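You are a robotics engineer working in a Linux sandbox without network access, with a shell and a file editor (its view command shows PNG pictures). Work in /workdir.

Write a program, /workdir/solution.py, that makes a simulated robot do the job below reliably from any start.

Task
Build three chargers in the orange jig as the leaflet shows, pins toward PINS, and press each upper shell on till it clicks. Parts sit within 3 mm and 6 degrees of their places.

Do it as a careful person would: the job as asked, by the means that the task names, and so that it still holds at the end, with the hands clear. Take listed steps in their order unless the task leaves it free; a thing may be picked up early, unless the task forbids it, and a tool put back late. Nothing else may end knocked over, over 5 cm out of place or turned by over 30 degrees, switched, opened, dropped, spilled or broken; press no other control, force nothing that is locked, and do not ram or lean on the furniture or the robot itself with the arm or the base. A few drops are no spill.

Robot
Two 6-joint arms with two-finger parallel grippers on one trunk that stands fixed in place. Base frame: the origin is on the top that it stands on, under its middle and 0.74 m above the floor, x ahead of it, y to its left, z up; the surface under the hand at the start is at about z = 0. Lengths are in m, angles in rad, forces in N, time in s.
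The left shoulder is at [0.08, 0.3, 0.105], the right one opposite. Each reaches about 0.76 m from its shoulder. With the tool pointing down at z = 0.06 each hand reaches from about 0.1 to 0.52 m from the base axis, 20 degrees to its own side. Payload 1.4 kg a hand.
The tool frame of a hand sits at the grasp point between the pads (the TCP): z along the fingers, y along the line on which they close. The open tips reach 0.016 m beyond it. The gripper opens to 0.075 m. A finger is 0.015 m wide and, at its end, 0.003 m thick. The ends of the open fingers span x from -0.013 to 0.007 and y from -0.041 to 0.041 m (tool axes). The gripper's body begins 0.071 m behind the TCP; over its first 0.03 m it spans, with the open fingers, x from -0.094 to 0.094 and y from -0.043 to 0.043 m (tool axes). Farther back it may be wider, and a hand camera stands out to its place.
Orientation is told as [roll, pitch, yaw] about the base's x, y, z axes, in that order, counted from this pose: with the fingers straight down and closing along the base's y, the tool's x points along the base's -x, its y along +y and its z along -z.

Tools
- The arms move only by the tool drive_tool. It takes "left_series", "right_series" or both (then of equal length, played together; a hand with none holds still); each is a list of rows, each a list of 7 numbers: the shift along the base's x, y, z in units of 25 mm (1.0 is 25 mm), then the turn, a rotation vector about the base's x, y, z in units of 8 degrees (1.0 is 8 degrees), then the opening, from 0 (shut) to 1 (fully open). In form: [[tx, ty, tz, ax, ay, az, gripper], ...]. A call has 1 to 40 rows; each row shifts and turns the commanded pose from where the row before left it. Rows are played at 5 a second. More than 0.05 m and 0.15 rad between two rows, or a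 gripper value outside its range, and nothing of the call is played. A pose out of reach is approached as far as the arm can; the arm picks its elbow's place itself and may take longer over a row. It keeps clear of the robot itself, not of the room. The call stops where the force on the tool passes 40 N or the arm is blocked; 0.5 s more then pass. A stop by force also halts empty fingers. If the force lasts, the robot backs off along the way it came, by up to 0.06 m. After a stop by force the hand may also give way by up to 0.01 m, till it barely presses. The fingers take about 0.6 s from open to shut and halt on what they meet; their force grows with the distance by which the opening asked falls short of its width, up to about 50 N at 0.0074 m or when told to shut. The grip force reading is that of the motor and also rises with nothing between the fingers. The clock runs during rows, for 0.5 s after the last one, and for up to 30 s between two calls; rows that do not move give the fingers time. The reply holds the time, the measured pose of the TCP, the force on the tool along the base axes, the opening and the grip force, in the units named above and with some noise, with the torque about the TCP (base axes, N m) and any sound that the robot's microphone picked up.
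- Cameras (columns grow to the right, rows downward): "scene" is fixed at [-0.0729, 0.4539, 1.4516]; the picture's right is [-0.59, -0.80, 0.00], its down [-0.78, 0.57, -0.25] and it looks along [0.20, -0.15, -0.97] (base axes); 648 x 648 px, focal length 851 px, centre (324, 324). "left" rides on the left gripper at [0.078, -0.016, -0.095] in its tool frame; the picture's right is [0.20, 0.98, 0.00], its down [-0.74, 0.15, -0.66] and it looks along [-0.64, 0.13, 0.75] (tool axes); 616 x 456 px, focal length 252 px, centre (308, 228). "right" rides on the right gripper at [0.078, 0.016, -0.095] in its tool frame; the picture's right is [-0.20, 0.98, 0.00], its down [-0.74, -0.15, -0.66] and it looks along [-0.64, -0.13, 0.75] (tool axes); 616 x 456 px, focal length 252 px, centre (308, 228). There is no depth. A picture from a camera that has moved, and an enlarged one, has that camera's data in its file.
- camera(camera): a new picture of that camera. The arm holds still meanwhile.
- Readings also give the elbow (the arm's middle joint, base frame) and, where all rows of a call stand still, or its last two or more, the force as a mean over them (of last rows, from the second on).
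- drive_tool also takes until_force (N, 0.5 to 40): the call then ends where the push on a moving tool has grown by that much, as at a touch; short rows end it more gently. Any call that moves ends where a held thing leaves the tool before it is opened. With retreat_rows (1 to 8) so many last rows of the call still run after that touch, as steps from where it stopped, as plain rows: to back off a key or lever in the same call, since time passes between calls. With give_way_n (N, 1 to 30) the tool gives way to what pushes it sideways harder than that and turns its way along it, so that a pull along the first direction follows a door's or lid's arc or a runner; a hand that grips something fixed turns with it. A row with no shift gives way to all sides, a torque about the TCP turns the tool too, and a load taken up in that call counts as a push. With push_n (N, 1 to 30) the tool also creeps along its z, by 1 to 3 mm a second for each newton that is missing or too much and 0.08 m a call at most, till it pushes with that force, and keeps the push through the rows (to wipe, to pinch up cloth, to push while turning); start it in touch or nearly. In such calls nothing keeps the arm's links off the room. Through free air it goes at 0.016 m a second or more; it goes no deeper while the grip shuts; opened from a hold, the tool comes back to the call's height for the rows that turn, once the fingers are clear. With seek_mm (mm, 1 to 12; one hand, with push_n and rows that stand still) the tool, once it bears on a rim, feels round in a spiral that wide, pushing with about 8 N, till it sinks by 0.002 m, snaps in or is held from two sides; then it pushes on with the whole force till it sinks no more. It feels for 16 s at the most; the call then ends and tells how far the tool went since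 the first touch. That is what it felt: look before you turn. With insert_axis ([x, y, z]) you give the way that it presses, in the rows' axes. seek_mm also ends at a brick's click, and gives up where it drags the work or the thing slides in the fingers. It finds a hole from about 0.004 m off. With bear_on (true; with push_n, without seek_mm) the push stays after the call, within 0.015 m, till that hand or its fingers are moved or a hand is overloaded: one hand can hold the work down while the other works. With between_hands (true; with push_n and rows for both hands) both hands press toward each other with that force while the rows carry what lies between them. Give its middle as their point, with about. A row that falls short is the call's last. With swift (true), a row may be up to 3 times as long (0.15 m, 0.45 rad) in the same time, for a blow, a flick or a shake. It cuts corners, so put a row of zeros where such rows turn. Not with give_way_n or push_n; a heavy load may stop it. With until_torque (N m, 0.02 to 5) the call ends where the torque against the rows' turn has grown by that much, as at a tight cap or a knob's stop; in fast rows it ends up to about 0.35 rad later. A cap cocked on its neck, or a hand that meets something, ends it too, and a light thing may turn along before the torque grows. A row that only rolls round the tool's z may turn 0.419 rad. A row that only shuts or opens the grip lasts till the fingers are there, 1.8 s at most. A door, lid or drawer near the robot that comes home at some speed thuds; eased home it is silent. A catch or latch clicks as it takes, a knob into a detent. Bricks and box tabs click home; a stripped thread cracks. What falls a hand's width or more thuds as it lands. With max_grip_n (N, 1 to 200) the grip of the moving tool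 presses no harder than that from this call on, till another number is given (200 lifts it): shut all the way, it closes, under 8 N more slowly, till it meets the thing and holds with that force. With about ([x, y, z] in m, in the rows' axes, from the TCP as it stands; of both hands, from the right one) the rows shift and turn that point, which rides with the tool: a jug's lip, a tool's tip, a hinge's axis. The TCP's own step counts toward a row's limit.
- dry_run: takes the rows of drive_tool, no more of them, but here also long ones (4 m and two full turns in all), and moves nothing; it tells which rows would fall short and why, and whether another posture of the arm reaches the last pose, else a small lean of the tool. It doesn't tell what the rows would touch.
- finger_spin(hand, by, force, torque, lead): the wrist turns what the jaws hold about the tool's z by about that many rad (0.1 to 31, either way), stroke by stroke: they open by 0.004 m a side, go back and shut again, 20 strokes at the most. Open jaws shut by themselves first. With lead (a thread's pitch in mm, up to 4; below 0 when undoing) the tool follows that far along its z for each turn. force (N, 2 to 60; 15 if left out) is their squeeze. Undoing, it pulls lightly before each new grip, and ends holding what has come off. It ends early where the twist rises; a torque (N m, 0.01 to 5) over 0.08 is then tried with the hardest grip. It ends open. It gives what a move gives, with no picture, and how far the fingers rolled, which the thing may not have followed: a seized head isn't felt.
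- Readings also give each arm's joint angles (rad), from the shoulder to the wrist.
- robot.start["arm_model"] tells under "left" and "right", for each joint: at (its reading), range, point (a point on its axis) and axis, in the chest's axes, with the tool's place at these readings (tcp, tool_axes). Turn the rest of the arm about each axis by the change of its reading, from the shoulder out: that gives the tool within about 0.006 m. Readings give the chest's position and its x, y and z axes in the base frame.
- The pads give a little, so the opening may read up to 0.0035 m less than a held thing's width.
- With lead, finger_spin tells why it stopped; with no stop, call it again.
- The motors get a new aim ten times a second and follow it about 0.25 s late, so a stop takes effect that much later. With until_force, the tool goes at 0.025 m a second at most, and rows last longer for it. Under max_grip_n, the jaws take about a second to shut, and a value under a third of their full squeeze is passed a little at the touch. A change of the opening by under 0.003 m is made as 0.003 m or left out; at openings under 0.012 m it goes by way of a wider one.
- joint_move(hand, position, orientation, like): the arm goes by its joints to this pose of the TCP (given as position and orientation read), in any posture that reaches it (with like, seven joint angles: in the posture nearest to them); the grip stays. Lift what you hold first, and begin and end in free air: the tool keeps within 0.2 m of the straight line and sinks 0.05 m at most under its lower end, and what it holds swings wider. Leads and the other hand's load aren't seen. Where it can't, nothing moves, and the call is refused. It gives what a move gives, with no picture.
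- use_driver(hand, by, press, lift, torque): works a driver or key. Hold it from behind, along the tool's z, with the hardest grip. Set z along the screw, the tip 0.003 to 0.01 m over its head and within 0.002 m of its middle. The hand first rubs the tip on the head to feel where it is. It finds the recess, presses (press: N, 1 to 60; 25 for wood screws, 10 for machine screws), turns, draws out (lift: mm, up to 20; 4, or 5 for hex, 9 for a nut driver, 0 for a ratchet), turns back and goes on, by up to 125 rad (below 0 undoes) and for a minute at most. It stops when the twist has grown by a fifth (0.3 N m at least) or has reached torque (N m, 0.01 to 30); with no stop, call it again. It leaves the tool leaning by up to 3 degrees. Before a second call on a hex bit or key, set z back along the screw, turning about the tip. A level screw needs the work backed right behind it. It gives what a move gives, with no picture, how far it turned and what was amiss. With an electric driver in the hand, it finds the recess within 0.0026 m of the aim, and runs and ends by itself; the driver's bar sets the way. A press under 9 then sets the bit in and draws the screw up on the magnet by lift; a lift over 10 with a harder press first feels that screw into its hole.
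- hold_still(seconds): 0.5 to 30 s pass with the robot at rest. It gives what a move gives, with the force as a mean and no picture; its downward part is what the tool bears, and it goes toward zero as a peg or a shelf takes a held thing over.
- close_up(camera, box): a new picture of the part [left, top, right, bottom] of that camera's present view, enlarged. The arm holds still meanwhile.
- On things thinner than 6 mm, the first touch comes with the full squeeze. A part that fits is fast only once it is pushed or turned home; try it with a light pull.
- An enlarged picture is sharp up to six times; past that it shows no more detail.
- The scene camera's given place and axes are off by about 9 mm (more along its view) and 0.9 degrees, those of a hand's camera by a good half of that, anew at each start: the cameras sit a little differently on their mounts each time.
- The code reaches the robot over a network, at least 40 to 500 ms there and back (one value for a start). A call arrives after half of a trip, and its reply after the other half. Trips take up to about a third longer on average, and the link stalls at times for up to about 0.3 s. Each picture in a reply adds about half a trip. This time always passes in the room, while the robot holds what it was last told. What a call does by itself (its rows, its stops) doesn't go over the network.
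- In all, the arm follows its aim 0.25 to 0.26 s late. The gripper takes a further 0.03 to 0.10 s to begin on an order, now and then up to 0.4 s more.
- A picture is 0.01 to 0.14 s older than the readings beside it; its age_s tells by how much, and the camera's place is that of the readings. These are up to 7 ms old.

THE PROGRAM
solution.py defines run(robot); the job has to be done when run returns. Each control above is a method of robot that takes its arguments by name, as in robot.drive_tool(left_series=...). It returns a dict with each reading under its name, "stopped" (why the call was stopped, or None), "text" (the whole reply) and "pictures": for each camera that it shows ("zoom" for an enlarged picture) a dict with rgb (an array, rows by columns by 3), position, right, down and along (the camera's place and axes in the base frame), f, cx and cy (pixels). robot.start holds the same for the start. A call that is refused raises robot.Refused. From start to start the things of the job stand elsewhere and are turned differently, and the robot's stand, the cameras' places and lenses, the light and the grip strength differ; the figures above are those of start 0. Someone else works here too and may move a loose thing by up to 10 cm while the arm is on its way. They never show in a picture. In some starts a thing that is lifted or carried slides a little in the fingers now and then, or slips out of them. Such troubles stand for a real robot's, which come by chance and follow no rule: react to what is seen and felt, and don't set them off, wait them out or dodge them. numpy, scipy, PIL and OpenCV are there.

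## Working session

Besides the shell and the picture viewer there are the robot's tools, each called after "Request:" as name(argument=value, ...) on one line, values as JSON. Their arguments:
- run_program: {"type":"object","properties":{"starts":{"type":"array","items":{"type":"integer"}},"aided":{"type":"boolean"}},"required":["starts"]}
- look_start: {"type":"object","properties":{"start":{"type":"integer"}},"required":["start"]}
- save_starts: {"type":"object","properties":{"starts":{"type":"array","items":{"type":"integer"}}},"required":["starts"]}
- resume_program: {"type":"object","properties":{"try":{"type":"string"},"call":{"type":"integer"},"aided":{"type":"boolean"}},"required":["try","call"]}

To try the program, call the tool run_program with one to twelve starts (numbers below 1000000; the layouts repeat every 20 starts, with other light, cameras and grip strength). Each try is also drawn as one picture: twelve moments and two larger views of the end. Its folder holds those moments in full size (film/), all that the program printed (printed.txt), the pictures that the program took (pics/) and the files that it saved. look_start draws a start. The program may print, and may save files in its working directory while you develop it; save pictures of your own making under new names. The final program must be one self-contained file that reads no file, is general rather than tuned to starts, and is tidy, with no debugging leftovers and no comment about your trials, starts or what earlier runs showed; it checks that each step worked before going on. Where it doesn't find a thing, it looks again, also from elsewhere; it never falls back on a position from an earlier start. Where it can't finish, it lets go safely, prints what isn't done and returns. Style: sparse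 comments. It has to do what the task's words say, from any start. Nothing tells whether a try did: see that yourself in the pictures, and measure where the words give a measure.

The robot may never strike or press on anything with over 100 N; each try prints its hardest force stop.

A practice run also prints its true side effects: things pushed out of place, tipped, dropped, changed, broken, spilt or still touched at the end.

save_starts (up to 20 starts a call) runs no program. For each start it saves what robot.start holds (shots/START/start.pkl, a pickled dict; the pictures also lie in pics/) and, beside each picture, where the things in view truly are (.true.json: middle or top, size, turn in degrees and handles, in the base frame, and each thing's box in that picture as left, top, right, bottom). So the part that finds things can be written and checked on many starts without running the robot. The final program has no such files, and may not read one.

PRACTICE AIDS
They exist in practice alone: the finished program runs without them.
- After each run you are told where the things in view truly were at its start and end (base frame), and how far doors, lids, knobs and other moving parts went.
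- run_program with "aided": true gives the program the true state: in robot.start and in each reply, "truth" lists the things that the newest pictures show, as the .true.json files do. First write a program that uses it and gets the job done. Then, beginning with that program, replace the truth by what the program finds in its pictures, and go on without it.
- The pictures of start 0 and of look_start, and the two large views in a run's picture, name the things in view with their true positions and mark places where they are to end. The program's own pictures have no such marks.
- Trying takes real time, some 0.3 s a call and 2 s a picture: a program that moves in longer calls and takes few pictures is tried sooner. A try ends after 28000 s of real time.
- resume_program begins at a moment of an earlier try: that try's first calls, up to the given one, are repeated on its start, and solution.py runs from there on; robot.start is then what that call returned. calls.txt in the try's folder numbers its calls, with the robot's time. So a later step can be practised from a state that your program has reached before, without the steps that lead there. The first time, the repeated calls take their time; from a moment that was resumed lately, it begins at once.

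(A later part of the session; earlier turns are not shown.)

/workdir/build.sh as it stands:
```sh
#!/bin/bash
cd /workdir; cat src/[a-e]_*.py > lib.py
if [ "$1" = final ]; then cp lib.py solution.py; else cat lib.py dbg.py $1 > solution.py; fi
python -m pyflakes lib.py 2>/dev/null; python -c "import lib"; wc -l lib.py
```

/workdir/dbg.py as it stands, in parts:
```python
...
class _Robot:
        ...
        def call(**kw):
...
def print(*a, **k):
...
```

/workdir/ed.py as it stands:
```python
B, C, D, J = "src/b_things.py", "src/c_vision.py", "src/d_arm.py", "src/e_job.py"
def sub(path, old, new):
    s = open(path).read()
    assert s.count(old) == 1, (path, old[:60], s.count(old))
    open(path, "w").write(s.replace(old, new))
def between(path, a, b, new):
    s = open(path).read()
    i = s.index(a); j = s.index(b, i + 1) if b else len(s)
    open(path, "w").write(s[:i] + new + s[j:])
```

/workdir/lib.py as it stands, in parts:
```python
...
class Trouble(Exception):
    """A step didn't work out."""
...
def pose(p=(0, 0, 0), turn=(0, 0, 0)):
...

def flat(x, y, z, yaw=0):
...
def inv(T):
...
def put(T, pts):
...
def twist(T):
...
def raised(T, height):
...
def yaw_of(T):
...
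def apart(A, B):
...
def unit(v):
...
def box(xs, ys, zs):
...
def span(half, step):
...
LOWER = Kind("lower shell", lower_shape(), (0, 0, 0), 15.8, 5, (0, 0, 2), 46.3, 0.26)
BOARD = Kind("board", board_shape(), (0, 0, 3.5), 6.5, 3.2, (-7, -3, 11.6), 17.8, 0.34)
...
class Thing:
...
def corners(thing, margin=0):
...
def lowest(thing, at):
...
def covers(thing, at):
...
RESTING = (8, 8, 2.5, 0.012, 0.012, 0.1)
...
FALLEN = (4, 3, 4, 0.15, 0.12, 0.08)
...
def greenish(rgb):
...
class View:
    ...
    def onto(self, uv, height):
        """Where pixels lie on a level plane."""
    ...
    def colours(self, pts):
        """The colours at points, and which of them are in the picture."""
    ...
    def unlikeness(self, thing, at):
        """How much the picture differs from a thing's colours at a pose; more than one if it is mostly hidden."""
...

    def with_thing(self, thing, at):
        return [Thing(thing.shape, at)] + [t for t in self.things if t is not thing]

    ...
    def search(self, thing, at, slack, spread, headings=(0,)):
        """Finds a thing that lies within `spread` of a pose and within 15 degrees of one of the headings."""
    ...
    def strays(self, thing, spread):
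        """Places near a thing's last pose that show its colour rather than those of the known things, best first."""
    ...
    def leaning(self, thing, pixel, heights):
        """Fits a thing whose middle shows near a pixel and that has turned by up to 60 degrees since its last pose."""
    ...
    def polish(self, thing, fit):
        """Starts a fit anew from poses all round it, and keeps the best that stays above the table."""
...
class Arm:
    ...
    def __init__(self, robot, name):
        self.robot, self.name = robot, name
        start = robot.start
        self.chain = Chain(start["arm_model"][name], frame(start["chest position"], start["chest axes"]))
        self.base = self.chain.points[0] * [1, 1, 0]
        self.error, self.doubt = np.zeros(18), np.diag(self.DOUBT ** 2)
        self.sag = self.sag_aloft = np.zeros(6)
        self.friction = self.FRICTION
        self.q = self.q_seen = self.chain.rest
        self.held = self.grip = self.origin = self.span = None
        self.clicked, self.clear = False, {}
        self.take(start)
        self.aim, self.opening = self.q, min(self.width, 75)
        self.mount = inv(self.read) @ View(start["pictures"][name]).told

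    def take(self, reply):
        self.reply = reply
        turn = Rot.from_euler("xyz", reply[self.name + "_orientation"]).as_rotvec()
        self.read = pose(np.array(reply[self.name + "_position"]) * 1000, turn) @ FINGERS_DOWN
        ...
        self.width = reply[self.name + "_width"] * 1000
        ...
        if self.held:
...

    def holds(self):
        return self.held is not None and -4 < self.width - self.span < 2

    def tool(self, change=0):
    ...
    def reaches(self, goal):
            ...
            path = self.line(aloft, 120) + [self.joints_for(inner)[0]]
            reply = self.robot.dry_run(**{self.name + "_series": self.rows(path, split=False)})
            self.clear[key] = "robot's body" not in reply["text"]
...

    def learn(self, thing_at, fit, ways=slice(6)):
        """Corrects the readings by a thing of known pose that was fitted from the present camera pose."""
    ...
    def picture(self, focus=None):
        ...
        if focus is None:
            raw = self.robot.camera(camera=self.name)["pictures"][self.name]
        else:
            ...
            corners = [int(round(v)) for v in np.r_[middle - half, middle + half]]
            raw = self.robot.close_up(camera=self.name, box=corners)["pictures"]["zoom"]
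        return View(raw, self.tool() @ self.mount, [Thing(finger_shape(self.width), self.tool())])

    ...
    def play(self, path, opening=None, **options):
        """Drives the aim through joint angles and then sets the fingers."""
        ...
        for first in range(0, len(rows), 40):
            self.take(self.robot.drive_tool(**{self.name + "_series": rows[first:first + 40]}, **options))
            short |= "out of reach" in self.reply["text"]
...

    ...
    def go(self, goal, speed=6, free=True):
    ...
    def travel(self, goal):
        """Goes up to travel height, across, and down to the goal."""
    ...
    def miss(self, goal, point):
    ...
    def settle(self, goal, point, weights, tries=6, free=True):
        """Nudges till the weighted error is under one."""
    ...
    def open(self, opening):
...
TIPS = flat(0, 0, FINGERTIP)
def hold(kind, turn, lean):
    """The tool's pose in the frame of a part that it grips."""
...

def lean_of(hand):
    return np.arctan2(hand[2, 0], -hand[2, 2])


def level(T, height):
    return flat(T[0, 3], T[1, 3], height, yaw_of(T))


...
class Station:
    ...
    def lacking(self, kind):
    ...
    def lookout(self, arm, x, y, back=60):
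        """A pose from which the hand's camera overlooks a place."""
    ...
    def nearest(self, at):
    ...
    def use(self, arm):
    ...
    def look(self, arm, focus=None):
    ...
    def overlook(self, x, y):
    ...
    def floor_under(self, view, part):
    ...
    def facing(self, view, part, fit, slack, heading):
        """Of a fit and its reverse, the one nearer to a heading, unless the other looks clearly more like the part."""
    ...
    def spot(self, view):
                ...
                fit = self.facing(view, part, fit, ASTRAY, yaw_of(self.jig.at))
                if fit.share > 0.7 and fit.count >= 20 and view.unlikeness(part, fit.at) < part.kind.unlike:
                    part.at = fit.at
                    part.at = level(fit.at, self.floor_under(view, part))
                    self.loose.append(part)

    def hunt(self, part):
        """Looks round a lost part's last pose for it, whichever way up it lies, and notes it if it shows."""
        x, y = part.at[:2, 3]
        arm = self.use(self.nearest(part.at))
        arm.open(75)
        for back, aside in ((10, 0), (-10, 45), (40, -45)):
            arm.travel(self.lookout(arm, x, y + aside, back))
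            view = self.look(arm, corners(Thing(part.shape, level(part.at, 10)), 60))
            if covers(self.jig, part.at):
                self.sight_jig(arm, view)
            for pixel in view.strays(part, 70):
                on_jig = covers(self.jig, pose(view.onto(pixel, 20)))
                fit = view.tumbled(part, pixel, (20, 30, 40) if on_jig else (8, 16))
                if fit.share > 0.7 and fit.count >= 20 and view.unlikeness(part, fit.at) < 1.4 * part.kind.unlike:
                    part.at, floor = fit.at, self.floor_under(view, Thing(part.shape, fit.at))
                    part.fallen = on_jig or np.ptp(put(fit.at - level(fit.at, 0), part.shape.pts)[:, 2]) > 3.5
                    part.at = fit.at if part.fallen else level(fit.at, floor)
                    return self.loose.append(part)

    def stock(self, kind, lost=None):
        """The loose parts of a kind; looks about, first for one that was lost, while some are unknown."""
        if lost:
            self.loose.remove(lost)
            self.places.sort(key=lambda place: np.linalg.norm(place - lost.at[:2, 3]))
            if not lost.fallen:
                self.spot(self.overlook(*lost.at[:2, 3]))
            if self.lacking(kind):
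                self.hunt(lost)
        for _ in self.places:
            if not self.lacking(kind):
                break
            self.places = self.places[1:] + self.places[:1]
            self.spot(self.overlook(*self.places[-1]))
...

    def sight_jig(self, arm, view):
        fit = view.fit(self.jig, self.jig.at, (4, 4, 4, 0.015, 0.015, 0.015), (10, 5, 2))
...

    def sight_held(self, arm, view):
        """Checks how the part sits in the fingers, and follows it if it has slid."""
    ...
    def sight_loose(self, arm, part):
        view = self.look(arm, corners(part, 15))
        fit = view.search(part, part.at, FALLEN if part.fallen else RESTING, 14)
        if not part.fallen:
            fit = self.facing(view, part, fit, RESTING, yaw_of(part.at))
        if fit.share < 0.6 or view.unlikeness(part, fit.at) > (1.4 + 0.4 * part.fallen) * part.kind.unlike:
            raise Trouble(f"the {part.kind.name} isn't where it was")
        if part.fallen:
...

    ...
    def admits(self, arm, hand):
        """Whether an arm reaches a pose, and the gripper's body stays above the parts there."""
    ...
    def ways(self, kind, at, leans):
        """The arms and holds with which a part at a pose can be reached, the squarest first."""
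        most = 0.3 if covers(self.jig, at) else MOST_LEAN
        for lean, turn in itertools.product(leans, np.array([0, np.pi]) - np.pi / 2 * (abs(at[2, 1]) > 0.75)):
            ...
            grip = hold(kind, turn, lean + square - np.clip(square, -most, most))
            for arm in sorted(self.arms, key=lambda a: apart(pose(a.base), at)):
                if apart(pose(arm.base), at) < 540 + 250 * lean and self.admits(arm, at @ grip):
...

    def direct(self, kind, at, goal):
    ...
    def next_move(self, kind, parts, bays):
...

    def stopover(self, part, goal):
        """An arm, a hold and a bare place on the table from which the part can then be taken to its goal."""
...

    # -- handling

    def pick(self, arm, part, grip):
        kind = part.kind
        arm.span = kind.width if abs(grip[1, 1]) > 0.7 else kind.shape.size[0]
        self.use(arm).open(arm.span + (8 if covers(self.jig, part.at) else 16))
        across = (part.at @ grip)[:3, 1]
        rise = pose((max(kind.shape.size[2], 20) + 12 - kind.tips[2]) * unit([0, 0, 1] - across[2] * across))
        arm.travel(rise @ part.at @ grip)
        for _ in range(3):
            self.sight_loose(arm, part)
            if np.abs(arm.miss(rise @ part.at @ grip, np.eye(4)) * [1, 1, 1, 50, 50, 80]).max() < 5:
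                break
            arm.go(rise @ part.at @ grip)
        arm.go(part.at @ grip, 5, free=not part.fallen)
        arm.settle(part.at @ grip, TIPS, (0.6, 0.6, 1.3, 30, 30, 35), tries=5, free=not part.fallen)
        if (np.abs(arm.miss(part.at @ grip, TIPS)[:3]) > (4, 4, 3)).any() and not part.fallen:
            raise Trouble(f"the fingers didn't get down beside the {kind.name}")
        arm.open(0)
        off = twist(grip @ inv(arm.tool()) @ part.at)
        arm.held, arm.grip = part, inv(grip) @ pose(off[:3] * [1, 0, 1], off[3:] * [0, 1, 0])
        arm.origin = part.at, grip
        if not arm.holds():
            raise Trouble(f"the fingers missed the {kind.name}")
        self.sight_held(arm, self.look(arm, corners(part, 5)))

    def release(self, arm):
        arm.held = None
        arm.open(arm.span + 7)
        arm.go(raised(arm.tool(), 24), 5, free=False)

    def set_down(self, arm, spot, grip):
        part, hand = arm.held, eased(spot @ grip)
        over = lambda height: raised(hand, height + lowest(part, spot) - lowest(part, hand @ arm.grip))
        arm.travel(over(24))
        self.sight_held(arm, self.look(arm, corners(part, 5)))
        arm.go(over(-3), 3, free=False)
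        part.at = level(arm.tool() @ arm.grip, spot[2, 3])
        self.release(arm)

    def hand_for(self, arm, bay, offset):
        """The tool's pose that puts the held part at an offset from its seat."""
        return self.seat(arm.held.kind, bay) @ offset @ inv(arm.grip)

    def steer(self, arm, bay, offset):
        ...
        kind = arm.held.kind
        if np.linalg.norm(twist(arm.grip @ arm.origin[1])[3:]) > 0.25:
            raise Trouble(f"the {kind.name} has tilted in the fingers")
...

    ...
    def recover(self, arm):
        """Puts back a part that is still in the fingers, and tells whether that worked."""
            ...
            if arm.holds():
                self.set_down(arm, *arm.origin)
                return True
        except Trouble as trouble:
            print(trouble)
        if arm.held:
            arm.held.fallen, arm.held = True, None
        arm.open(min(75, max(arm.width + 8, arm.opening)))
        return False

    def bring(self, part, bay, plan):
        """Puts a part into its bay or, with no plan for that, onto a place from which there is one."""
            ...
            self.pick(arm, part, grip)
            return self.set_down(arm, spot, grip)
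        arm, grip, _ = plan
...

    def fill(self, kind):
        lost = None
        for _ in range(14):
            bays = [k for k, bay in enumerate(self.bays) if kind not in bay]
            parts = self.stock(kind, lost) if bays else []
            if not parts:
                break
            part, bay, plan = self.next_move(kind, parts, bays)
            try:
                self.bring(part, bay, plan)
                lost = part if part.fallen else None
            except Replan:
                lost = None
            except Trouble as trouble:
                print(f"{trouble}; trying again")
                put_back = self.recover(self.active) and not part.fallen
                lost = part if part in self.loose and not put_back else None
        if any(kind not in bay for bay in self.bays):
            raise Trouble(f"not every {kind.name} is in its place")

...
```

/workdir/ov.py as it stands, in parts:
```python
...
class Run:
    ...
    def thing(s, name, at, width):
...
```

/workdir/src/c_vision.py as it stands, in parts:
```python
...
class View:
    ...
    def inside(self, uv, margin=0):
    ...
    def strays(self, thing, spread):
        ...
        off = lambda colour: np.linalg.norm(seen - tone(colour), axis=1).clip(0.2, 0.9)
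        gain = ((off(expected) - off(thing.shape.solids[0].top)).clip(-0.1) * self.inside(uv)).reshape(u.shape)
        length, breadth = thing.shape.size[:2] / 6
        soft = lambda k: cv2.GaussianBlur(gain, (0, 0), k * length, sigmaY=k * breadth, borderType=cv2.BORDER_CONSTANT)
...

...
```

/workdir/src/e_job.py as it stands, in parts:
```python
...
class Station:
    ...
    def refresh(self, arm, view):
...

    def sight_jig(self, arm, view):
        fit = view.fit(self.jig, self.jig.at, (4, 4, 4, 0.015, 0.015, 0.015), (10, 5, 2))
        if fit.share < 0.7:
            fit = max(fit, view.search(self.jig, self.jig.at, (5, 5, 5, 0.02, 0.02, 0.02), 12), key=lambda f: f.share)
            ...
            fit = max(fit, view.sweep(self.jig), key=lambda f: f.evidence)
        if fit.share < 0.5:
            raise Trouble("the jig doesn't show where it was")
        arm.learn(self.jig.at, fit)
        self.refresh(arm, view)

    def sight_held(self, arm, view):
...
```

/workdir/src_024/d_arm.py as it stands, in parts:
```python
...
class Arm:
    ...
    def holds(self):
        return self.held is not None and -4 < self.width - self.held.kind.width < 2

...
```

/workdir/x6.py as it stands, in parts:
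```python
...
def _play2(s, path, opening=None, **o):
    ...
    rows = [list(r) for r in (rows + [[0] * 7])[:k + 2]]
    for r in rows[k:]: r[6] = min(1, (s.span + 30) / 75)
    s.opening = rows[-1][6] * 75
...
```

View /workdir/tmp/ov.png

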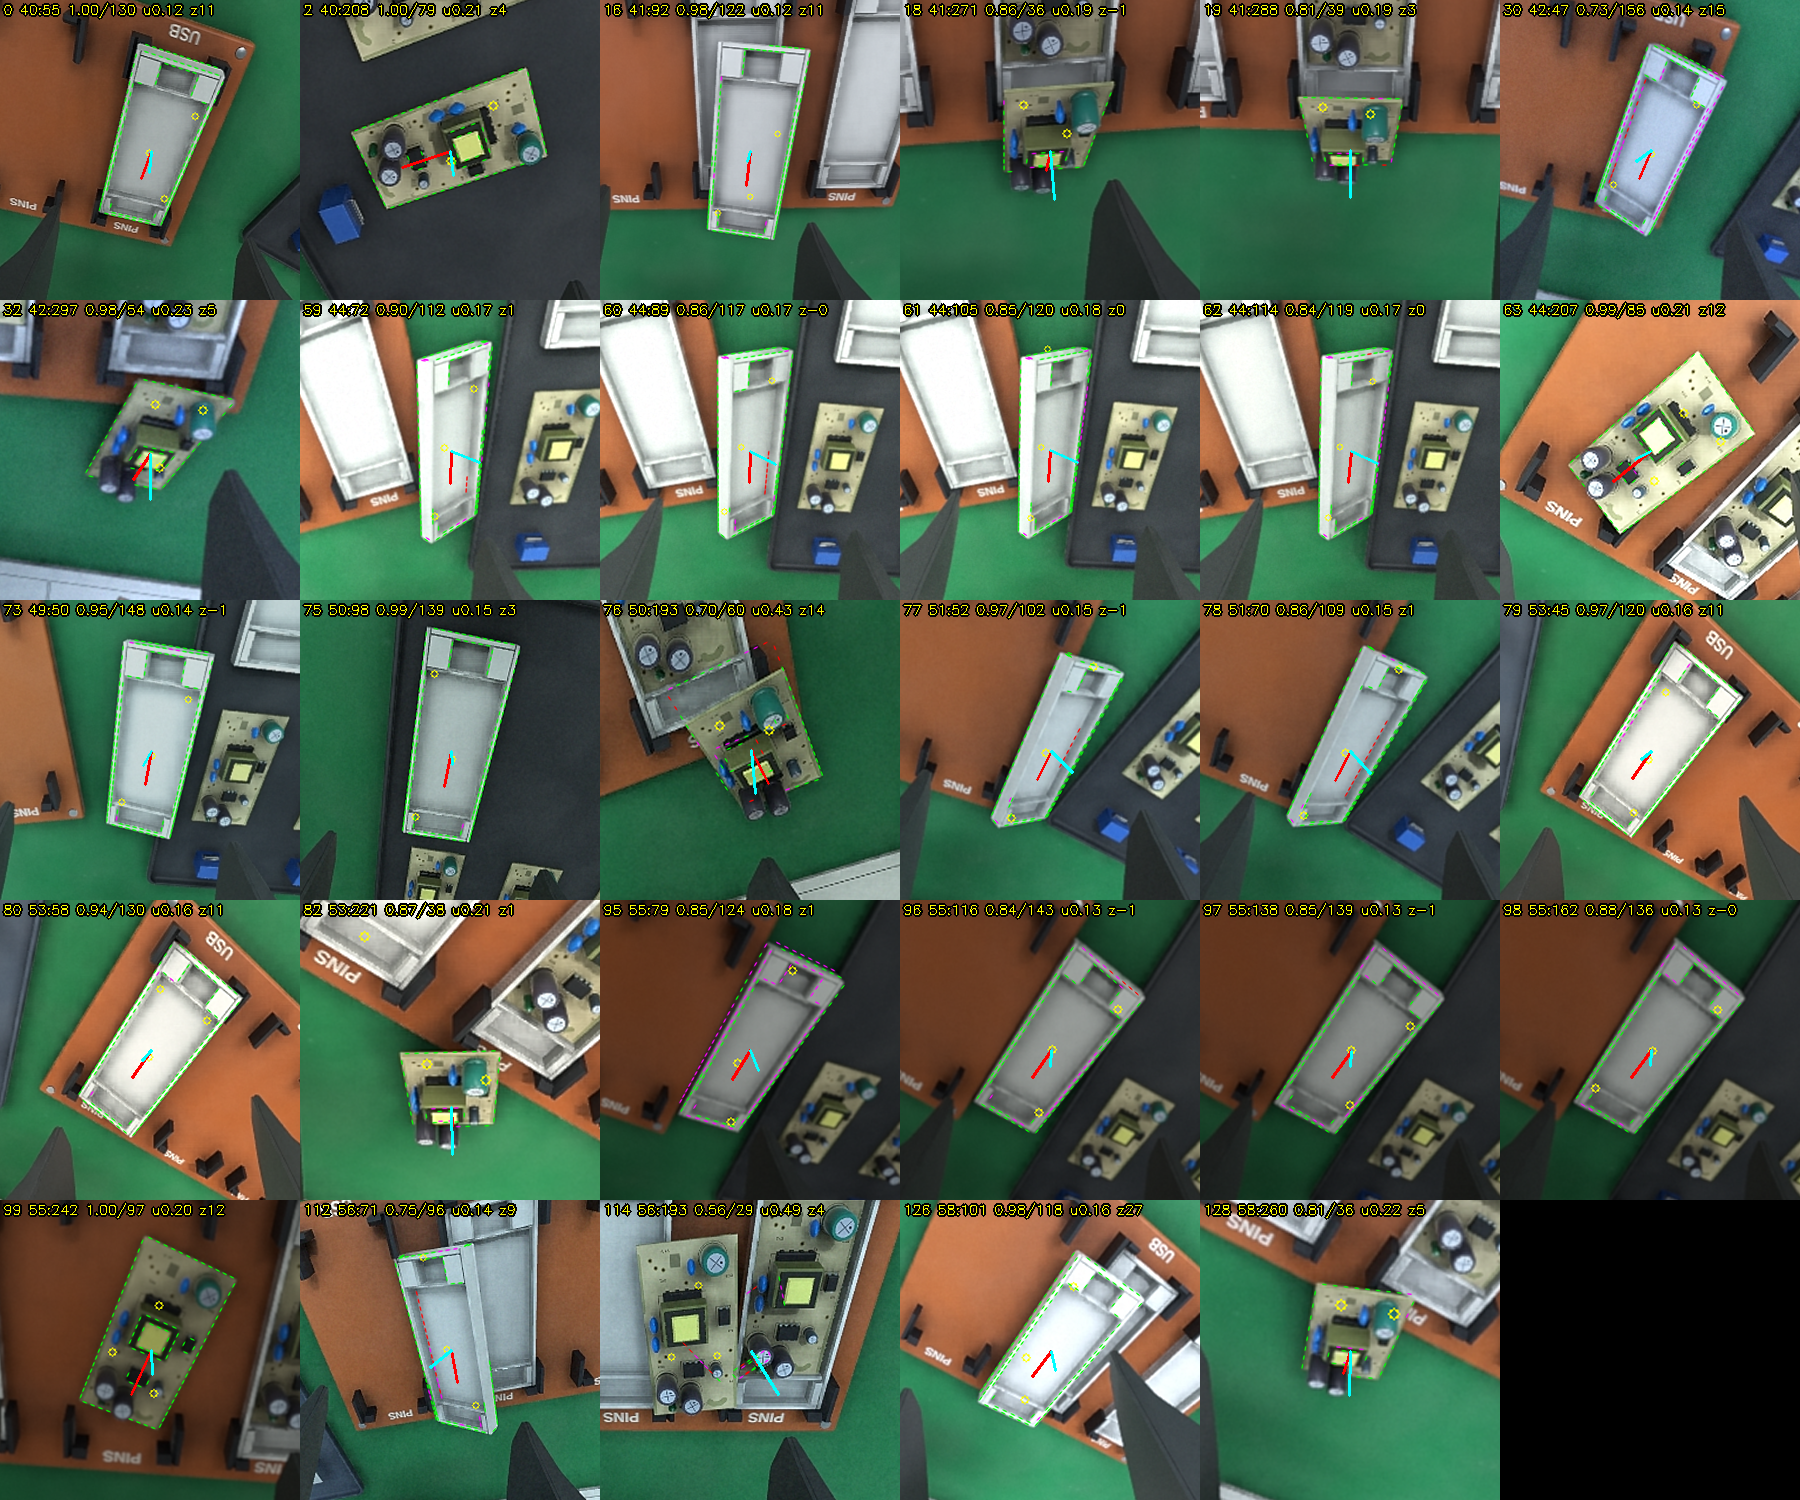

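```bash
cd /workdir && cat > tmp/e2.py <<'E'
from ed import *
sub(C, '''        gain = ((off(expected) - off(thing.shape.solids[0].top)).clip(-0.1) * self.inside(uv)).reshape(u.shape)
''', '''        gain = off(expected) - np.min([off(solid.top) for solid in thing.shape.solids], axis=0)
        gain = (gain.clip(-0.1) * self.inside(uv)).reshape(u.shape)
''')
E
PYTHONPATH=. python tmp/e2.py; ./build.sh; time python tmp/th.py board upper
```

```text
1349 lib.py
real	1m7.896s
user	1m11.002s
sys	0m0.532s
```

View /workdir/tmp/ov.png

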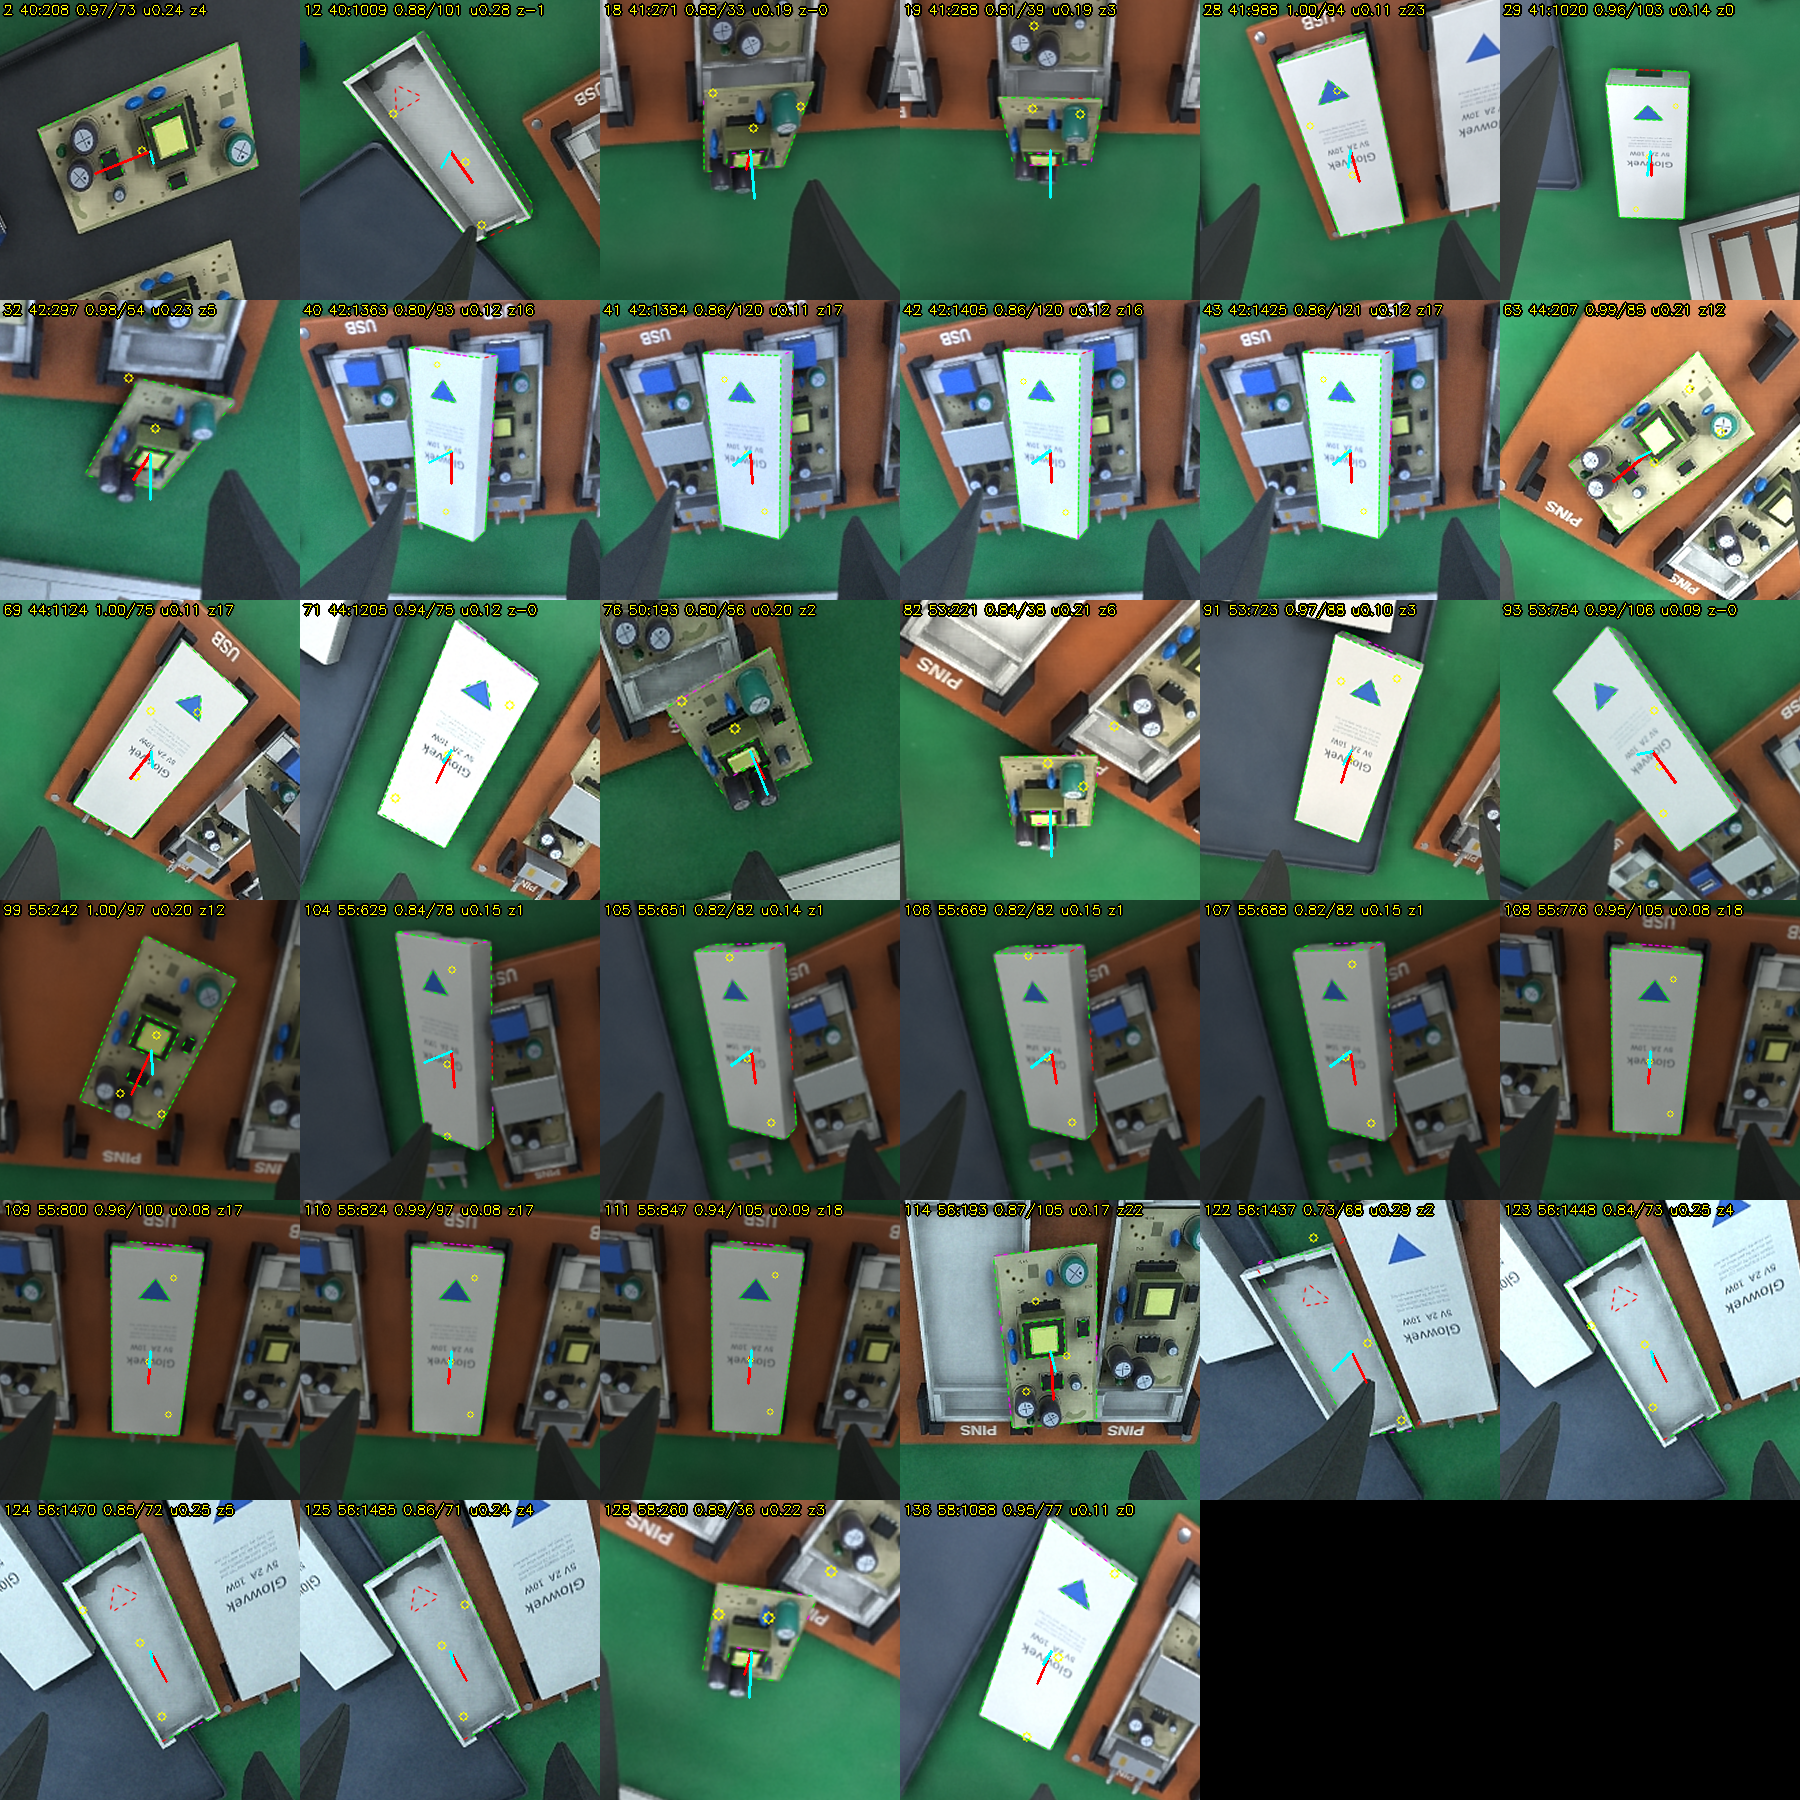

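```bash
cd /workdir && cat > tmp/e3.py <<'E'
from ed import *
sub(J, '''def level(T, height):''', '''def squared(part):
    """A part's pose with some of its roll taken out, as the closing fingers will turn it."""
    tips = pose(part.kind.tips)
    return part.at @ tips @ pose(turn=(np.clip(-0.3 * part.at[2, 1], -0.2, 0.2), 0, 0)) @ inv(tips)


def level(T, height):''')
sub(J, '''def lean_of(hand):
    return np.arctan2(hand[2, 0], -hand[2, 2])


''', '')
between(J, "    def hunt(", "    def sight_jig(", '''    def hunt(self, part):
        """Looks round a lost part's last pose for it, as it may lie or lean on something, and notes it if it shows."""
        x, y = part.at[:2, 3]
        arm = self.use(self.nearest(part.at))
        arm.open(75)
        for back, aside in ((10, 0), (-10, 45), (40, -45)):
            arm.travel(self.lookout(arm, x, y + aside, back))
            view = self.look(arm, corners(Thing(part.shape, level(part.at, 10)), 70))
            if covers(self.jig, part.at):
                self.sight_jig(arm, view)
            for pixel in view.strays(part, 80):
                fit = view.leaning(part, pixel, (20, 30, 40) if covers(self.jig, pose(view.onto(pixel, 20))) else (10, 20))
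                if view.shows(part, fit) and lowest(part, fit.at) > -6:
                    part.at, part.fallen = fit.at, True
                    return self.loose.append(part)

    def stock(self, kind, lost=None):
        """The loose parts of a kind; looks about, first for one that was lost, while some are unknown."""
        if lost:
            self.loose.remove(lost)
            self.places.sort(key=lambda place: np.linalg.norm(place - lost.at[:2, 3]))
            self.spot(self.overlook(*lost.at[:2, 3]))
            if self.lacking(kind):
                self.hunt(lost)
        for _ in self.places:
            if not self.lacking(kind):
                break
            self.places = self.places[1:] + self.places[:1]
            self.spot(self.overlook(*self.places[-1]))
        return [part for part in self.loose if part.kind is kind]

''')
sub(J, '''                if fit.share > 0.7 and fit.count >= 20 and view.unlikeness(part, fit.at) < part.kind.unlike:
                    part.at = fit.at
                    part.at = level(fit.at, self.floor_under(view, part))
''', '''                if view.shows(part, fit):
                    part.at = fit.at
                    part.at = part.home = level(fit.at, self.floor_under(view, part))
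''')
sub(C, '''    def with_thing(''', '''    def shows(self, part, fit):
        return fit.share > 0.7 and fit.count >= 20 and self.unlikeness(part, fit.at) < part.kind.unlike

    def with_thing(''')
sub(J, '''        fit = view.search(part, part.at, FALLEN if part.fallen else RESTING, 14)
        if not part.fallen:
            fit = self.facing(view, part, fit, RESTING, yaw_of(part.at))
        if fit.share < 0.6 or view.unlikeness(part, fit.at) > (1.4 + 0.4 * part.fallen) * part.kind.unlike:
''', '''        fit = view.search(part, part.at, FALLEN if part.fallen else RESTING, 14)
        fit = view.polish(part, fit) if part.fallen else self.facing(view, part, fit, RESTING, yaw_of(part.at))
        if fit.share < 0.6 or view.unlikeness(part, fit.at) > 1.4 * part.kind.unlike:
''')
between(J, "        most = 0.3 if covers", "            for arm in sorted(self.arms", '''        pitch = np.arcsin(at[2, 0])
        for lean, turn in itertools.product(leans, (0, np.pi)):
            grip = hold(kind, turn, lean - np.cos(turn) * (pitch - np.clip(pitch, -0.25, 0.25)))
''')
between(J, "    def stopover(", "    # -- handling", '''    def bare_spots(self, kind):
        """Places on the bare table with room for a part."""
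        length, breadth = kind.shape.size[:2] / 2 + (12, 18)
        room = box(np.linspace(-length, max(length, 37), 14), np.linspace(-breadth, breadth, 9), [0])
        for x, y in ((170, 0), (170, 130), (170, -130), (430, 0), (430, 150), (430, -150)):
            view = self.overlook(x, y)
            spots = [flat(x + u, y + v, 0, yaw) for u, v, yaw in box(span(40, 20), span(80, 20), span(1.6, 0.4))]
            for spot in sorted(spots, key=lambda s: abs(yaw_of(s)) + apart(s, flat(x, y, 0)) / 100):
                rgb, seen = view.colours(put(spot, room))
                if np.hypot(*spot[:2, 3]) > 155 and (greenish(rgb) & seen).all():
                    yield spot

    def stopover(self, part, goal):
        """An arm, a hold and a level place from which the part can then be taken to its goal."""
        ways = list(self.ways(part.kind, squared(part), (0, 0.17, -0.17, 0.3, -0.3, 0.42)))
        for spot in itertools.chain([part.home] * part.fallen, self.bare_spots(part.kind) if ways else ()):
            if self.direct(part.kind, spot, goal):
                for arm, grip, _ in ways:
                    if self.admits(arm, spot @ grip):
                        return arm, grip, spot
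        raise Trouble(f"no way was found to bring the {part.kind.name} within reach")

''')
between(J, "    def pick(", "    def hand_for(", '''    def pick(self, arm, part, grip):
        kind = part.kind
        self.use(arm).open(kind.width + (9 if part.fallen else 16))
        hand = lambda: squared(part) @ grip
        across = hand()[:3, 1]
        rise = pose((max(kind.shape.size[2], 20) + 12 - kind.tips[2]) * unit([0, 0, 1] - across[2] * across))
        arm.travel(rise @ hand())
        for _ in range(3):
            self.sight_loose(arm, part)
            if np.abs(arm.miss(rise @ hand(), np.eye(4)) * [1, 1, 1, 50, 50, 80]).max() < 5:
                break
            arm.go(rise @ hand())
        arm.go(hand(), 5, free=not part.fallen)
        arm.settle(hand(), TIPS, (0.6, 0.6, 1.3, 30, 30, 35), tries=5, free=not part.fallen)
        if part.fallen:
            arm.play([arm.aim], 0, max_grip_n=arm.SQUEEZE)
        elif (np.abs(arm.miss(hand(), TIPS)[:3]) > (4, 4, 3)).any():
            raise Trouble(f"the fingers didn't get down beside the {kind.name}")
        else:
            part.home = part.at
            arm.open(0)
        off = twist(grip @ inv(arm.tool()) @ part.at)
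        arm.held, arm.hold, arm.grip = part, grip, inv(grip) @ pose(off[:3] * [1, 0, 1], off[3:] * [0, 1, 0])
        if not arm.holds():
            raise Trouble(f"the fingers missed the {kind.name}")
        self.sight_held(arm, self.look(arm, corners(part, 5)))

    def release(self, arm):
        kind, arm.held = arm.held.kind, None
        arm.open(kind.width + 7)
        arm.go(raised(arm.tool(), 24), 5, free=False)

    def set_down(self, arm, spot):
        part, hand = arm.held, spot @ arm.hold
        over = lambda height: raised(hand, height + spot[2, 3] - lowest(part, hand @ arm.grip))
        arm.travel(over(24))
        self.sight_held(arm, self.look(arm, corners(part, 5)))
        arm.go(over(-3), 3, free=False)
        part.at, part.fallen = level(arm.tool() @ arm.grip, spot[2, 3]), False
        self.release(arm)

''')
sub(J, "arm.grip @ arm.origin[1]", "arm.grip @ arm.hold")
sub(J, '''                self.set_down(arm, *arm.origin)
                return True
        except Trouble as trouble:
            print(trouble)
        if arm.held:
            arm.held.fallen, arm.held = True, None
''', '''                self.set_down(arm, arm.held.home)
                return True
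        except Trouble as trouble:
            print(trouble)
        arm.held = None
''')
sub(J, "return self.set_down(arm, spot, grip)", "return self.set_down(arm, spot)")
between(J, "        lost = None\n        for _ in range(14)", "        if any(kind not in bay", '''        lost = None
        for _ in range(14):
            bays = [k for k, bay in enumerate(self.bays) if kind not in bay]
            missing, lost, part = lost, None, None
            try:
                parts = self.stock(kind, missing) if bays else []
                if not parts:
                    break
                part, bay, plan = self.next_move(kind, parts, bays)
                self.bring(part, bay, plan)
            except Replan:
                pass
            except Trouble as trouble:
                print(f"{trouble}; trying again")
                if not self.recover(self.active) and part in self.loose:
                    lost = part
''')
sub(D, "self.held = self.grip = self.origin = self.span = None", "self.held = self.hold = self.grip = None")
sub(D, "self.width - self.span", "self.width - self.held.kind.width")
E
PYTHONPATH=. python tmp/e3.py; ./build.sh; python - <<'E'
from lib import *
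for turn in (0,np.pi):
  for p in (0.5,-0.5):
    at=pose(turn=(0,p,0)); pitch=np.arcsin(at[2,0])
    g=hold(BOARD,turn,-np.cos(turn)*(pitch-np.clip(pitch,-.25,.25))); h=at@g
    print(turn,p,np.arctan2(h[2,0],-h[2,2]))
t=Thing(LOWER.shape,pose(turn=(0.6,0,0)),LOWER); print(twist(squared(t)))
E
```

```text
1355 lib.py
0 0.5 0.24999999999999986
0 -0.5 -0.25000000000000006
3.141592653589793 0.5 -0.25000000000000006
3.141592653589793 -0.5 0.24999999999999986
[ 0.         -0.29443954 -0.16675364  0.43060726  0.          0.        ]
```

```bash
cd /workdir && cat > tmp/e4.py <<'E'
from ed import *
sub(J, '''        if fit.share < 0.5:
            raise Trouble("the jig doesn't show where it was")
        arm.learn(self.jig.at, fit)
        self.refresh(arm, view)
''', '''        if fit.share >= 0.5:
            arm.learn(self.jig.at, fit)
            self.refresh(arm, view)
        return fit.share >= 0.5
''')
sub(J, '''        self.sight_jig(arm, view)
        if arm.held:
''', '''        if not self.sight_jig(arm, view):
            raise Trouble("the jig doesn't show where it was")
        if arm.held:
''')
sub(J, '''    def sight_jig(self, arm, view):
''', '''    def sight_jig(self, arm, view):
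        """Corrects an arm's readings by the jig, and tells whether that showed."""
''')
sub(D, '''    def take(self, reply):''', '''    def call(self, control, **arguments):
        try:
            return getattr(self.robot, control)(**arguments)
        except self.robot.Refused as refusal:
            raise Trouble(f"{control} was refused: {refusal}") from refusal

    def take(self, reply):''')
sub(D, '''self.robot.dry_run(**{''', '''self.call("dry_run", **{''')
sub(D, '''self.robot.camera(camera=self.name)''', '''self.call("camera", camera=self.name)''')
sub(D, '''self.robot.close_up(camera=self.name,''', '''self.call("close_up", camera=self.name,''')
sub(D, '''self.robot.drive_tool(**{''', '''self.call("drive_tool", **{''')
E
PYTHONPATH=. python tmp/e4.py; sed -i 's/s.span + 30/s.held.kind.width + 30/' x6.py; ./build.sh; grep -n "leant" -r runs/*/printed.txt runs/*/*.txt | sort -u | head; python tmp/hood.py 026 | head -40
```

```text
1363 lib.py
runs/019_start32/log.txt:1492: 742   1980   TEXT ['the right forearm leant on something, up to 8 N'] None
runs/019_start32/log.txt:1495: 744   1985   TEXT ['the right forearm leant on something, up to 11 N'] None
runs/019_start32/log.txt:1498: 745   1986   TEXT ['the right forearm leant on something, up to 6 N'] None
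runs/019_start32/log.txt:2145:1115   2853   TEXT ['the right forearm leant on something, up to 17 N'] None
40 0 OK  end -0.2 1.8 7.0   1 -43 | x -2.6 0.6 0.5 2.1 -0.2 -0.3 | y -2.0 2.5 1.7 1.9 1.4 1.8 | near 10.2 9.9 10.0 9.4 6.7 7.0
40 0 BAD end 0.7 1.6 8.4  25 -46 | x -2.5 0.8 0.6 1.0 -0.2 0.5 | y -2.5 1.4 1.6 2.3 1.6 1.6 | near 9.8 9.7 9.9 9.4 7.2 7.5
40 1 OK  end 1.6 0.4 7.3  -2   9 | x -3.6 0.8 1.0 0.6 2.9 0.6 | y -2.0 1.5 2.1 2.1 1.7 1.0 | near 10.1 9.7 10.1 8.8 8.7 6.7
41 0 OK  end 1.3 1.1 6.9  20   3 | x -2.8 2.0 1.8 1.4 1.3 1.0 0.6 0.9 | y -2.8 2.0 2.1 1.3 1.8 1.6 2.1 1.8 | near 10.3 9.7 9.8 9.3 9.3 9.1 6.1 6.2
41 0 OK  end 1.5 0.5 7.6   5 -37 | x -3.1 0.9 0.9 1.2 1.0 2.2 0.8 1.1 | y -2.2 0.9 1.3 1.4 0.8 1.8 1.1 1.5 | near 8.6 9.6 9.5 9.5 9.8 11.1 7.1 7.6
41 0 OK  end 0.0 0.6 8.2  16 -14 | x -2.3 0.1 0.3 0.2 0.7 -0.9 -0.1 -0.2 | y -2.0 1.3 0.9 1.2 1.4 0.9 1.0 1.0 | near 9.8 10.3 10.2 10.2 8.7 7.7 7.6 7.6
43 0 OK  end 1.2 2.1 6.3  11 -45 | x -1.5 0.4 1.3 0.4 0.2 1.6 | y -2.1 1.8 1.5 1.6 1.7 1.6 | near 10.7 10.2 10.2 8.0 8.3 6.5
43 0 BAD end 1.8 0.6 7.7   7 -52 | x -2.3 1.3 1.4 0.7 1.6 1.3 | y -1.7 2.2 2.3 2.7 1.9 1.8 | near 9.3 9.9 10.1 7.8 8.3 7.5
43 1 OK  end 1.0 0.8 7.2   8 -47 | x -2.1 -0.5 -0.1 0.1 1.1 -0.1 0.1 0.7 | y -2.6 1.1 1.0 1.7 0.7 0.5 1.6 1.5 | near 10.9 10.2 10.3 10.4 9.3 7.8 8.2 6.9
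43 0 BAD end 1.0 0.9 7.5  18 -51 | x -2.2 1.2 1.9 1.1 1.3 0.3 0.1 0.8 | y -1.5 1.9 1.8 1.3 2.5 2.6 2.3 1.4 | near 9.7 8.8 9.7 9.7 9.9 7.1 6.9 6.6
43 1 BAD end 0.3 1.6 7.7   9 -51 | x -0.6 0.2 -0.5 1.6 1.3 0.5 0.4 0.2 | y -2.0 2.2 1.0 2.2 3.4 2.5 2.6 1.4 | near 10.2 10.0 10.4 10.1 10.4 7.8 8.2 7.1
43 2 BAD end 0.7 0.3 8.1  15 -49 | x -3.1 0.7 0.5 0.8 1.3 0.6 0.1 0.3 | y -3.0 1.0 1.4 1.1 2.3 2.5 1.7 1.4 | near 10.6 10.4 10.4 10.5 9.8 8.5 7.2 7.3
43 3 OK  end 2.1 1.1 6.7  16   5 | x -2.2 0.4 0.5 0.5 0.8 -0.3 1.7 1.2 | y -1.1 1.6 1.2 1.2 2.1 2.9 2.6 2.1 | near 9.1 9.4 9.5 9.5 9.8 8.6 7.7 6.3
43 0 OK  end 1.8 0.9 7.0  12   4 | x -1.6 0.5 0.7 0.2 0.1 1.8 1.5 | y -2.2 0.7 1.4 1.4 2.1 1.2 1.8 | near 11.2 9.7 9.7 10.0 8.2 7.9 6.6
43 0 OK  end 1.8 1.2 7.6   4  -4 | x -1.3 2.1 1.8 1.7 1.1 0.3 1.1 1.2 | y -1.6 1.5 1.4 1.4 1.8 2.2 2.1 2.3 | near 10.2 9.7 9.9 9.9 9.5 8.9 7.5 7.6
43 0 BAD end 1.2 0.9 7.7  14 -55 | x -1.5 0.1 -0.1 0.0 0.4 1.1 1.0 0.8 | y -1.5 1.6 1.4 1.4 1.0 1.6 1.7 2.5 | near 10.8 10.2 10.1 10.0 10.3 7.1 7.0 7.1
43 1 OK  end 2.3 1.0 7.3  13 -33 | x -3.5 -0.2 0.6 0.6 0.9 1.2 0.5 1.7 | y -2.5 1.1 2.1 1.8 1.5 1.4 2.1 2.2 | near 10.3 10.9 11.3 10.2 11.1 8.2 6.2 6.9
43 0 OK  end 2.5 1.6 7.0   2   6 | x -2.4 -0.2 -0.1 0.4 1.4 -0.2 3.1 1.5 | y -1.8 2.2 1.3 2.2 2.7 2.2 3.2 1.8 | near 10.5 10.2 10.1 10.2 10.4 7.6 8.5 6.9
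43 0 OK  end 1.7 1.6 7.0  22 -47 | x -2.2 1.1 1.0 0.8 0.7 -0.0 1.2 1.3 | y -2.6 0.8 1.4 2.1 1.2 2.6 2.4 1.9 | near 11.1 10.7 10.7 10.7 9.6 9.1 6.3 6.5
43 0 OK  end 2.2 0.7 7.3   2  -5 | x -0.2 0.9 0.5 0.6 1.6 1.5 | y -0.7 1.5 1.9 1.9 1.9 1.8 | near 10.7 10.2 8.6 9.0 8.0 7.0
43 0 OK  end 0.9 0.6 7.8   7 -20 | x -1.1 1.1 0.2 0.2 0.2 0.2 | y -1.5 2.0 2.8 1.9 2.1 1.5 | near 10.9 10.6 9.7 8.6 7.8 7.7
43 0 OK  end 2.1 0.9 6.8   3  -2 | x -2.1 0.2 0.3 0.7 0.0 1.8 1.6 1.2 | y -1.9 1.3 2.0 2.3 1.9 2.6 2.1 2.1 | near 10.9 10.8 10.5 10.5 9.2 9.5 6.8 6.5
43 0 OK  end 2.3 1.2 7.9  10  -3 | x -3.1 0.1 0.2 1.1 0.8 0.2 1.2 1.5 | y -1.4 1.7 1.2 1.9 2.6 3.2 2.3 2.3 | near 10.2 9.6 9.6 9.5 9.9 8.3 7.5 7.5
44 0 OK  end 2.2 1.4 7.7  32 -11 | x -1.7 1.3 1.3 -0.0 0.5 0.2 1.8 1.5 | y -2.3 2.0 2.0 0.7 1.9 1.0 2.2 1.8 | near 9.6 9.2 9.1 9.1 8.8 8.9 8.5 6.7
44 0 OK  end 1.9 1.5 7.3  11   1 | x -2.5 1.1 0.5 0.9 0.1 1.0 0.7 0.5 | y -1.2 1.4 1.6 1.1 1.0 2.6 1.9 2.1 | near 9.4 8.8 9.2 9.0 9.2 10.3 6.7 6.9
44 0 BAD end 1.3 -0.2 11.4  21 -10 | x -2.4 -0.2 -0.2 -0.2 -0.2 1.0 -0.0 0.3 | y -1.7 0.1 0.1 -0.1 0.2 -0.7 0.2 -0.1 | near 13.1 12.1 12.0 11.9 12.0 10.8 10.5 10.3
44 1 BAD end 0.3 0.3 9.3   9 -21 | x -2.1 0.3 0.2 0.2 0.3 -0.4 0.0 0.0 | y -1.2 1.7 1.7 1.4 0.9 0.4 0.7 0.5 | near 11.0 10.2 10.2 10.2 9.7 8.6 8.8 8.5
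44 2 BAD end 1.5 -0.4 9.0  -6 -25 | x -3.2 0.3 0.4 0.3 -0.7 0.3 0.6 0.0 | y -3.0 2.0 2.1 2.1 1.1 2.0 1.3 0.6 | near 10.0 10.6 10.8 10.8 9.3 10.0 8.5 8.9
44 3 BAD end 1.4 -0.4 8.9  26 -17 | x -1.5 -1.7 -1.4 -1.4 -2.4 -1.3 0.9 0.7 | y -2.7 -1.4 -1.5 -1.4 -1.3 -1.1 -0.3 -0.2 | near 11.4 9.1 9.5 9.5 9.4 10.0 8.4 8.3
44 0 BAD end -0.7 -4.9 9.8  44 -14 | x -0.9 -1.1 -1.5 -1.6 -1.6 -1.0 | y 1.0 1.0 1.0 1.1 0.5 -4.9 | near 22.8 22.5 21.8 21.7 21.0 8.7
44 1 BAD end 1.4 0.9 10.3  19  -7 | x -2.4 1.1 0.5 0.6 0.5 0.8 0.5 1.1 | y -3.1 1.0 0.8 0.8 0.6 -1.3 1.3 1.0 | near 7.7 10.4 9.0 8.7 8.3 10.0 9.7 9.1
44 2 OK  end 2.0 -0.9 7.8  -4 -10 | x -4.0 -1.2 -0.8 -0.5 0.5 1.1 -0.1 1.1 | y -2.6 0.4 1.2 2.4 1.3 0.1 2.3 -1.0 | near 7.2 9.4 9.1 9.0 9.0 9.6 9.0 7.0
44 0 BAD end -0.0 8.9 11.5  32  -7 | x -0.5 -0.5 -0.4 -0.1 -0.3 -0.0 -0.2 -0.2 | y 9.0 9.0 8.6 9.0 9.2 9.0 8.8 8.8 | near 12.4 12.2 12.1 13.0 11.7 11.0 10.8 10.5
44 1 BAD end -1.4 8.4 12.0  18  11 | x -4.5 -2.6 -2.9 -2.9 -2.7 -2.8 -1.7 -1.8 | y 5.5 8.5 8.3 8.4 8.5 8.6 8.1 8.0 | near 16.6 11.1 11.4 11.5 11.8 10.4 11.8 11.2
44 2 BAD end -1.2 7.7 13.1  32  24 | x -3.1 -3.0 -3.3 -2.7 -3.2 -3.2 -1.2 -1.2 | y 7.9 8.3 8.0 8.2 8.2 8.3 7.7 7.6 | near 12.6 13.1 11.6 11.9 11.3 11.0 12.3 12.0
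44 3 BAD end -1.5 8.3 12.4  58   0 | x -1.9 -1.7 -1.5 -1.6 -1.5 -1.5 -1.5 -1.7 | y 7.2 7.3 7.5 7.3 7.5 7.9 8.0 8.2 | near 14.1 13.6 13.2 12.9 12.5 12.0 11.4 10.4
44 0 BAD end -3.7 -6.0 12.0  82 -46 | x -2.6 -2.9 -2.7 -2.8 -1.9 -3.0 | y 0.1 0.1 -0.4 -0.4 -7.6 -6.1 | near 21.9 21.8 21.7 21.4 9.5 10.8
44 1 OK  end 1.3 -0.6 8.2  -4  -4 | x -2.0 0.1 0.8 0.6 0.9 0.6 0.8 1.1 | y -3.0 0.2 0.0 0.1 -0.2 1.8 -0.1 -0.4 | near 8.0 10.2 9.8 10.0 10.6 11.2 7.8 8.1
44 0 BAD end -0.9 8.3 11.6   2   5 | x -0.9 -0.8 -0.9 -0.8 -0.7 -1.0 -0.8 -1.0 | y 8.1 7.6 7.8 8.0 7.9 8.2 8.6 7.9 | near 14.0 13.1 12.9 12.9 12.7 12.6 12.3 11.8
44 1 BAD end 1.4 8.5 11.7  18  -4 | x -1.7 -1.2 -1.4 -1.9 -1.3 2.3 1.0 1.3 | y 9.0 8.5 9.3 9.7 8.7 8.2 9.2 8.6 | near 12.0 11.3 12.0 12.5 11.1 12.2 11.3 11.3
Exception ignored on flushing sys.stdout:
BrokenPipeError: [Errno 32] Broken pipe
```

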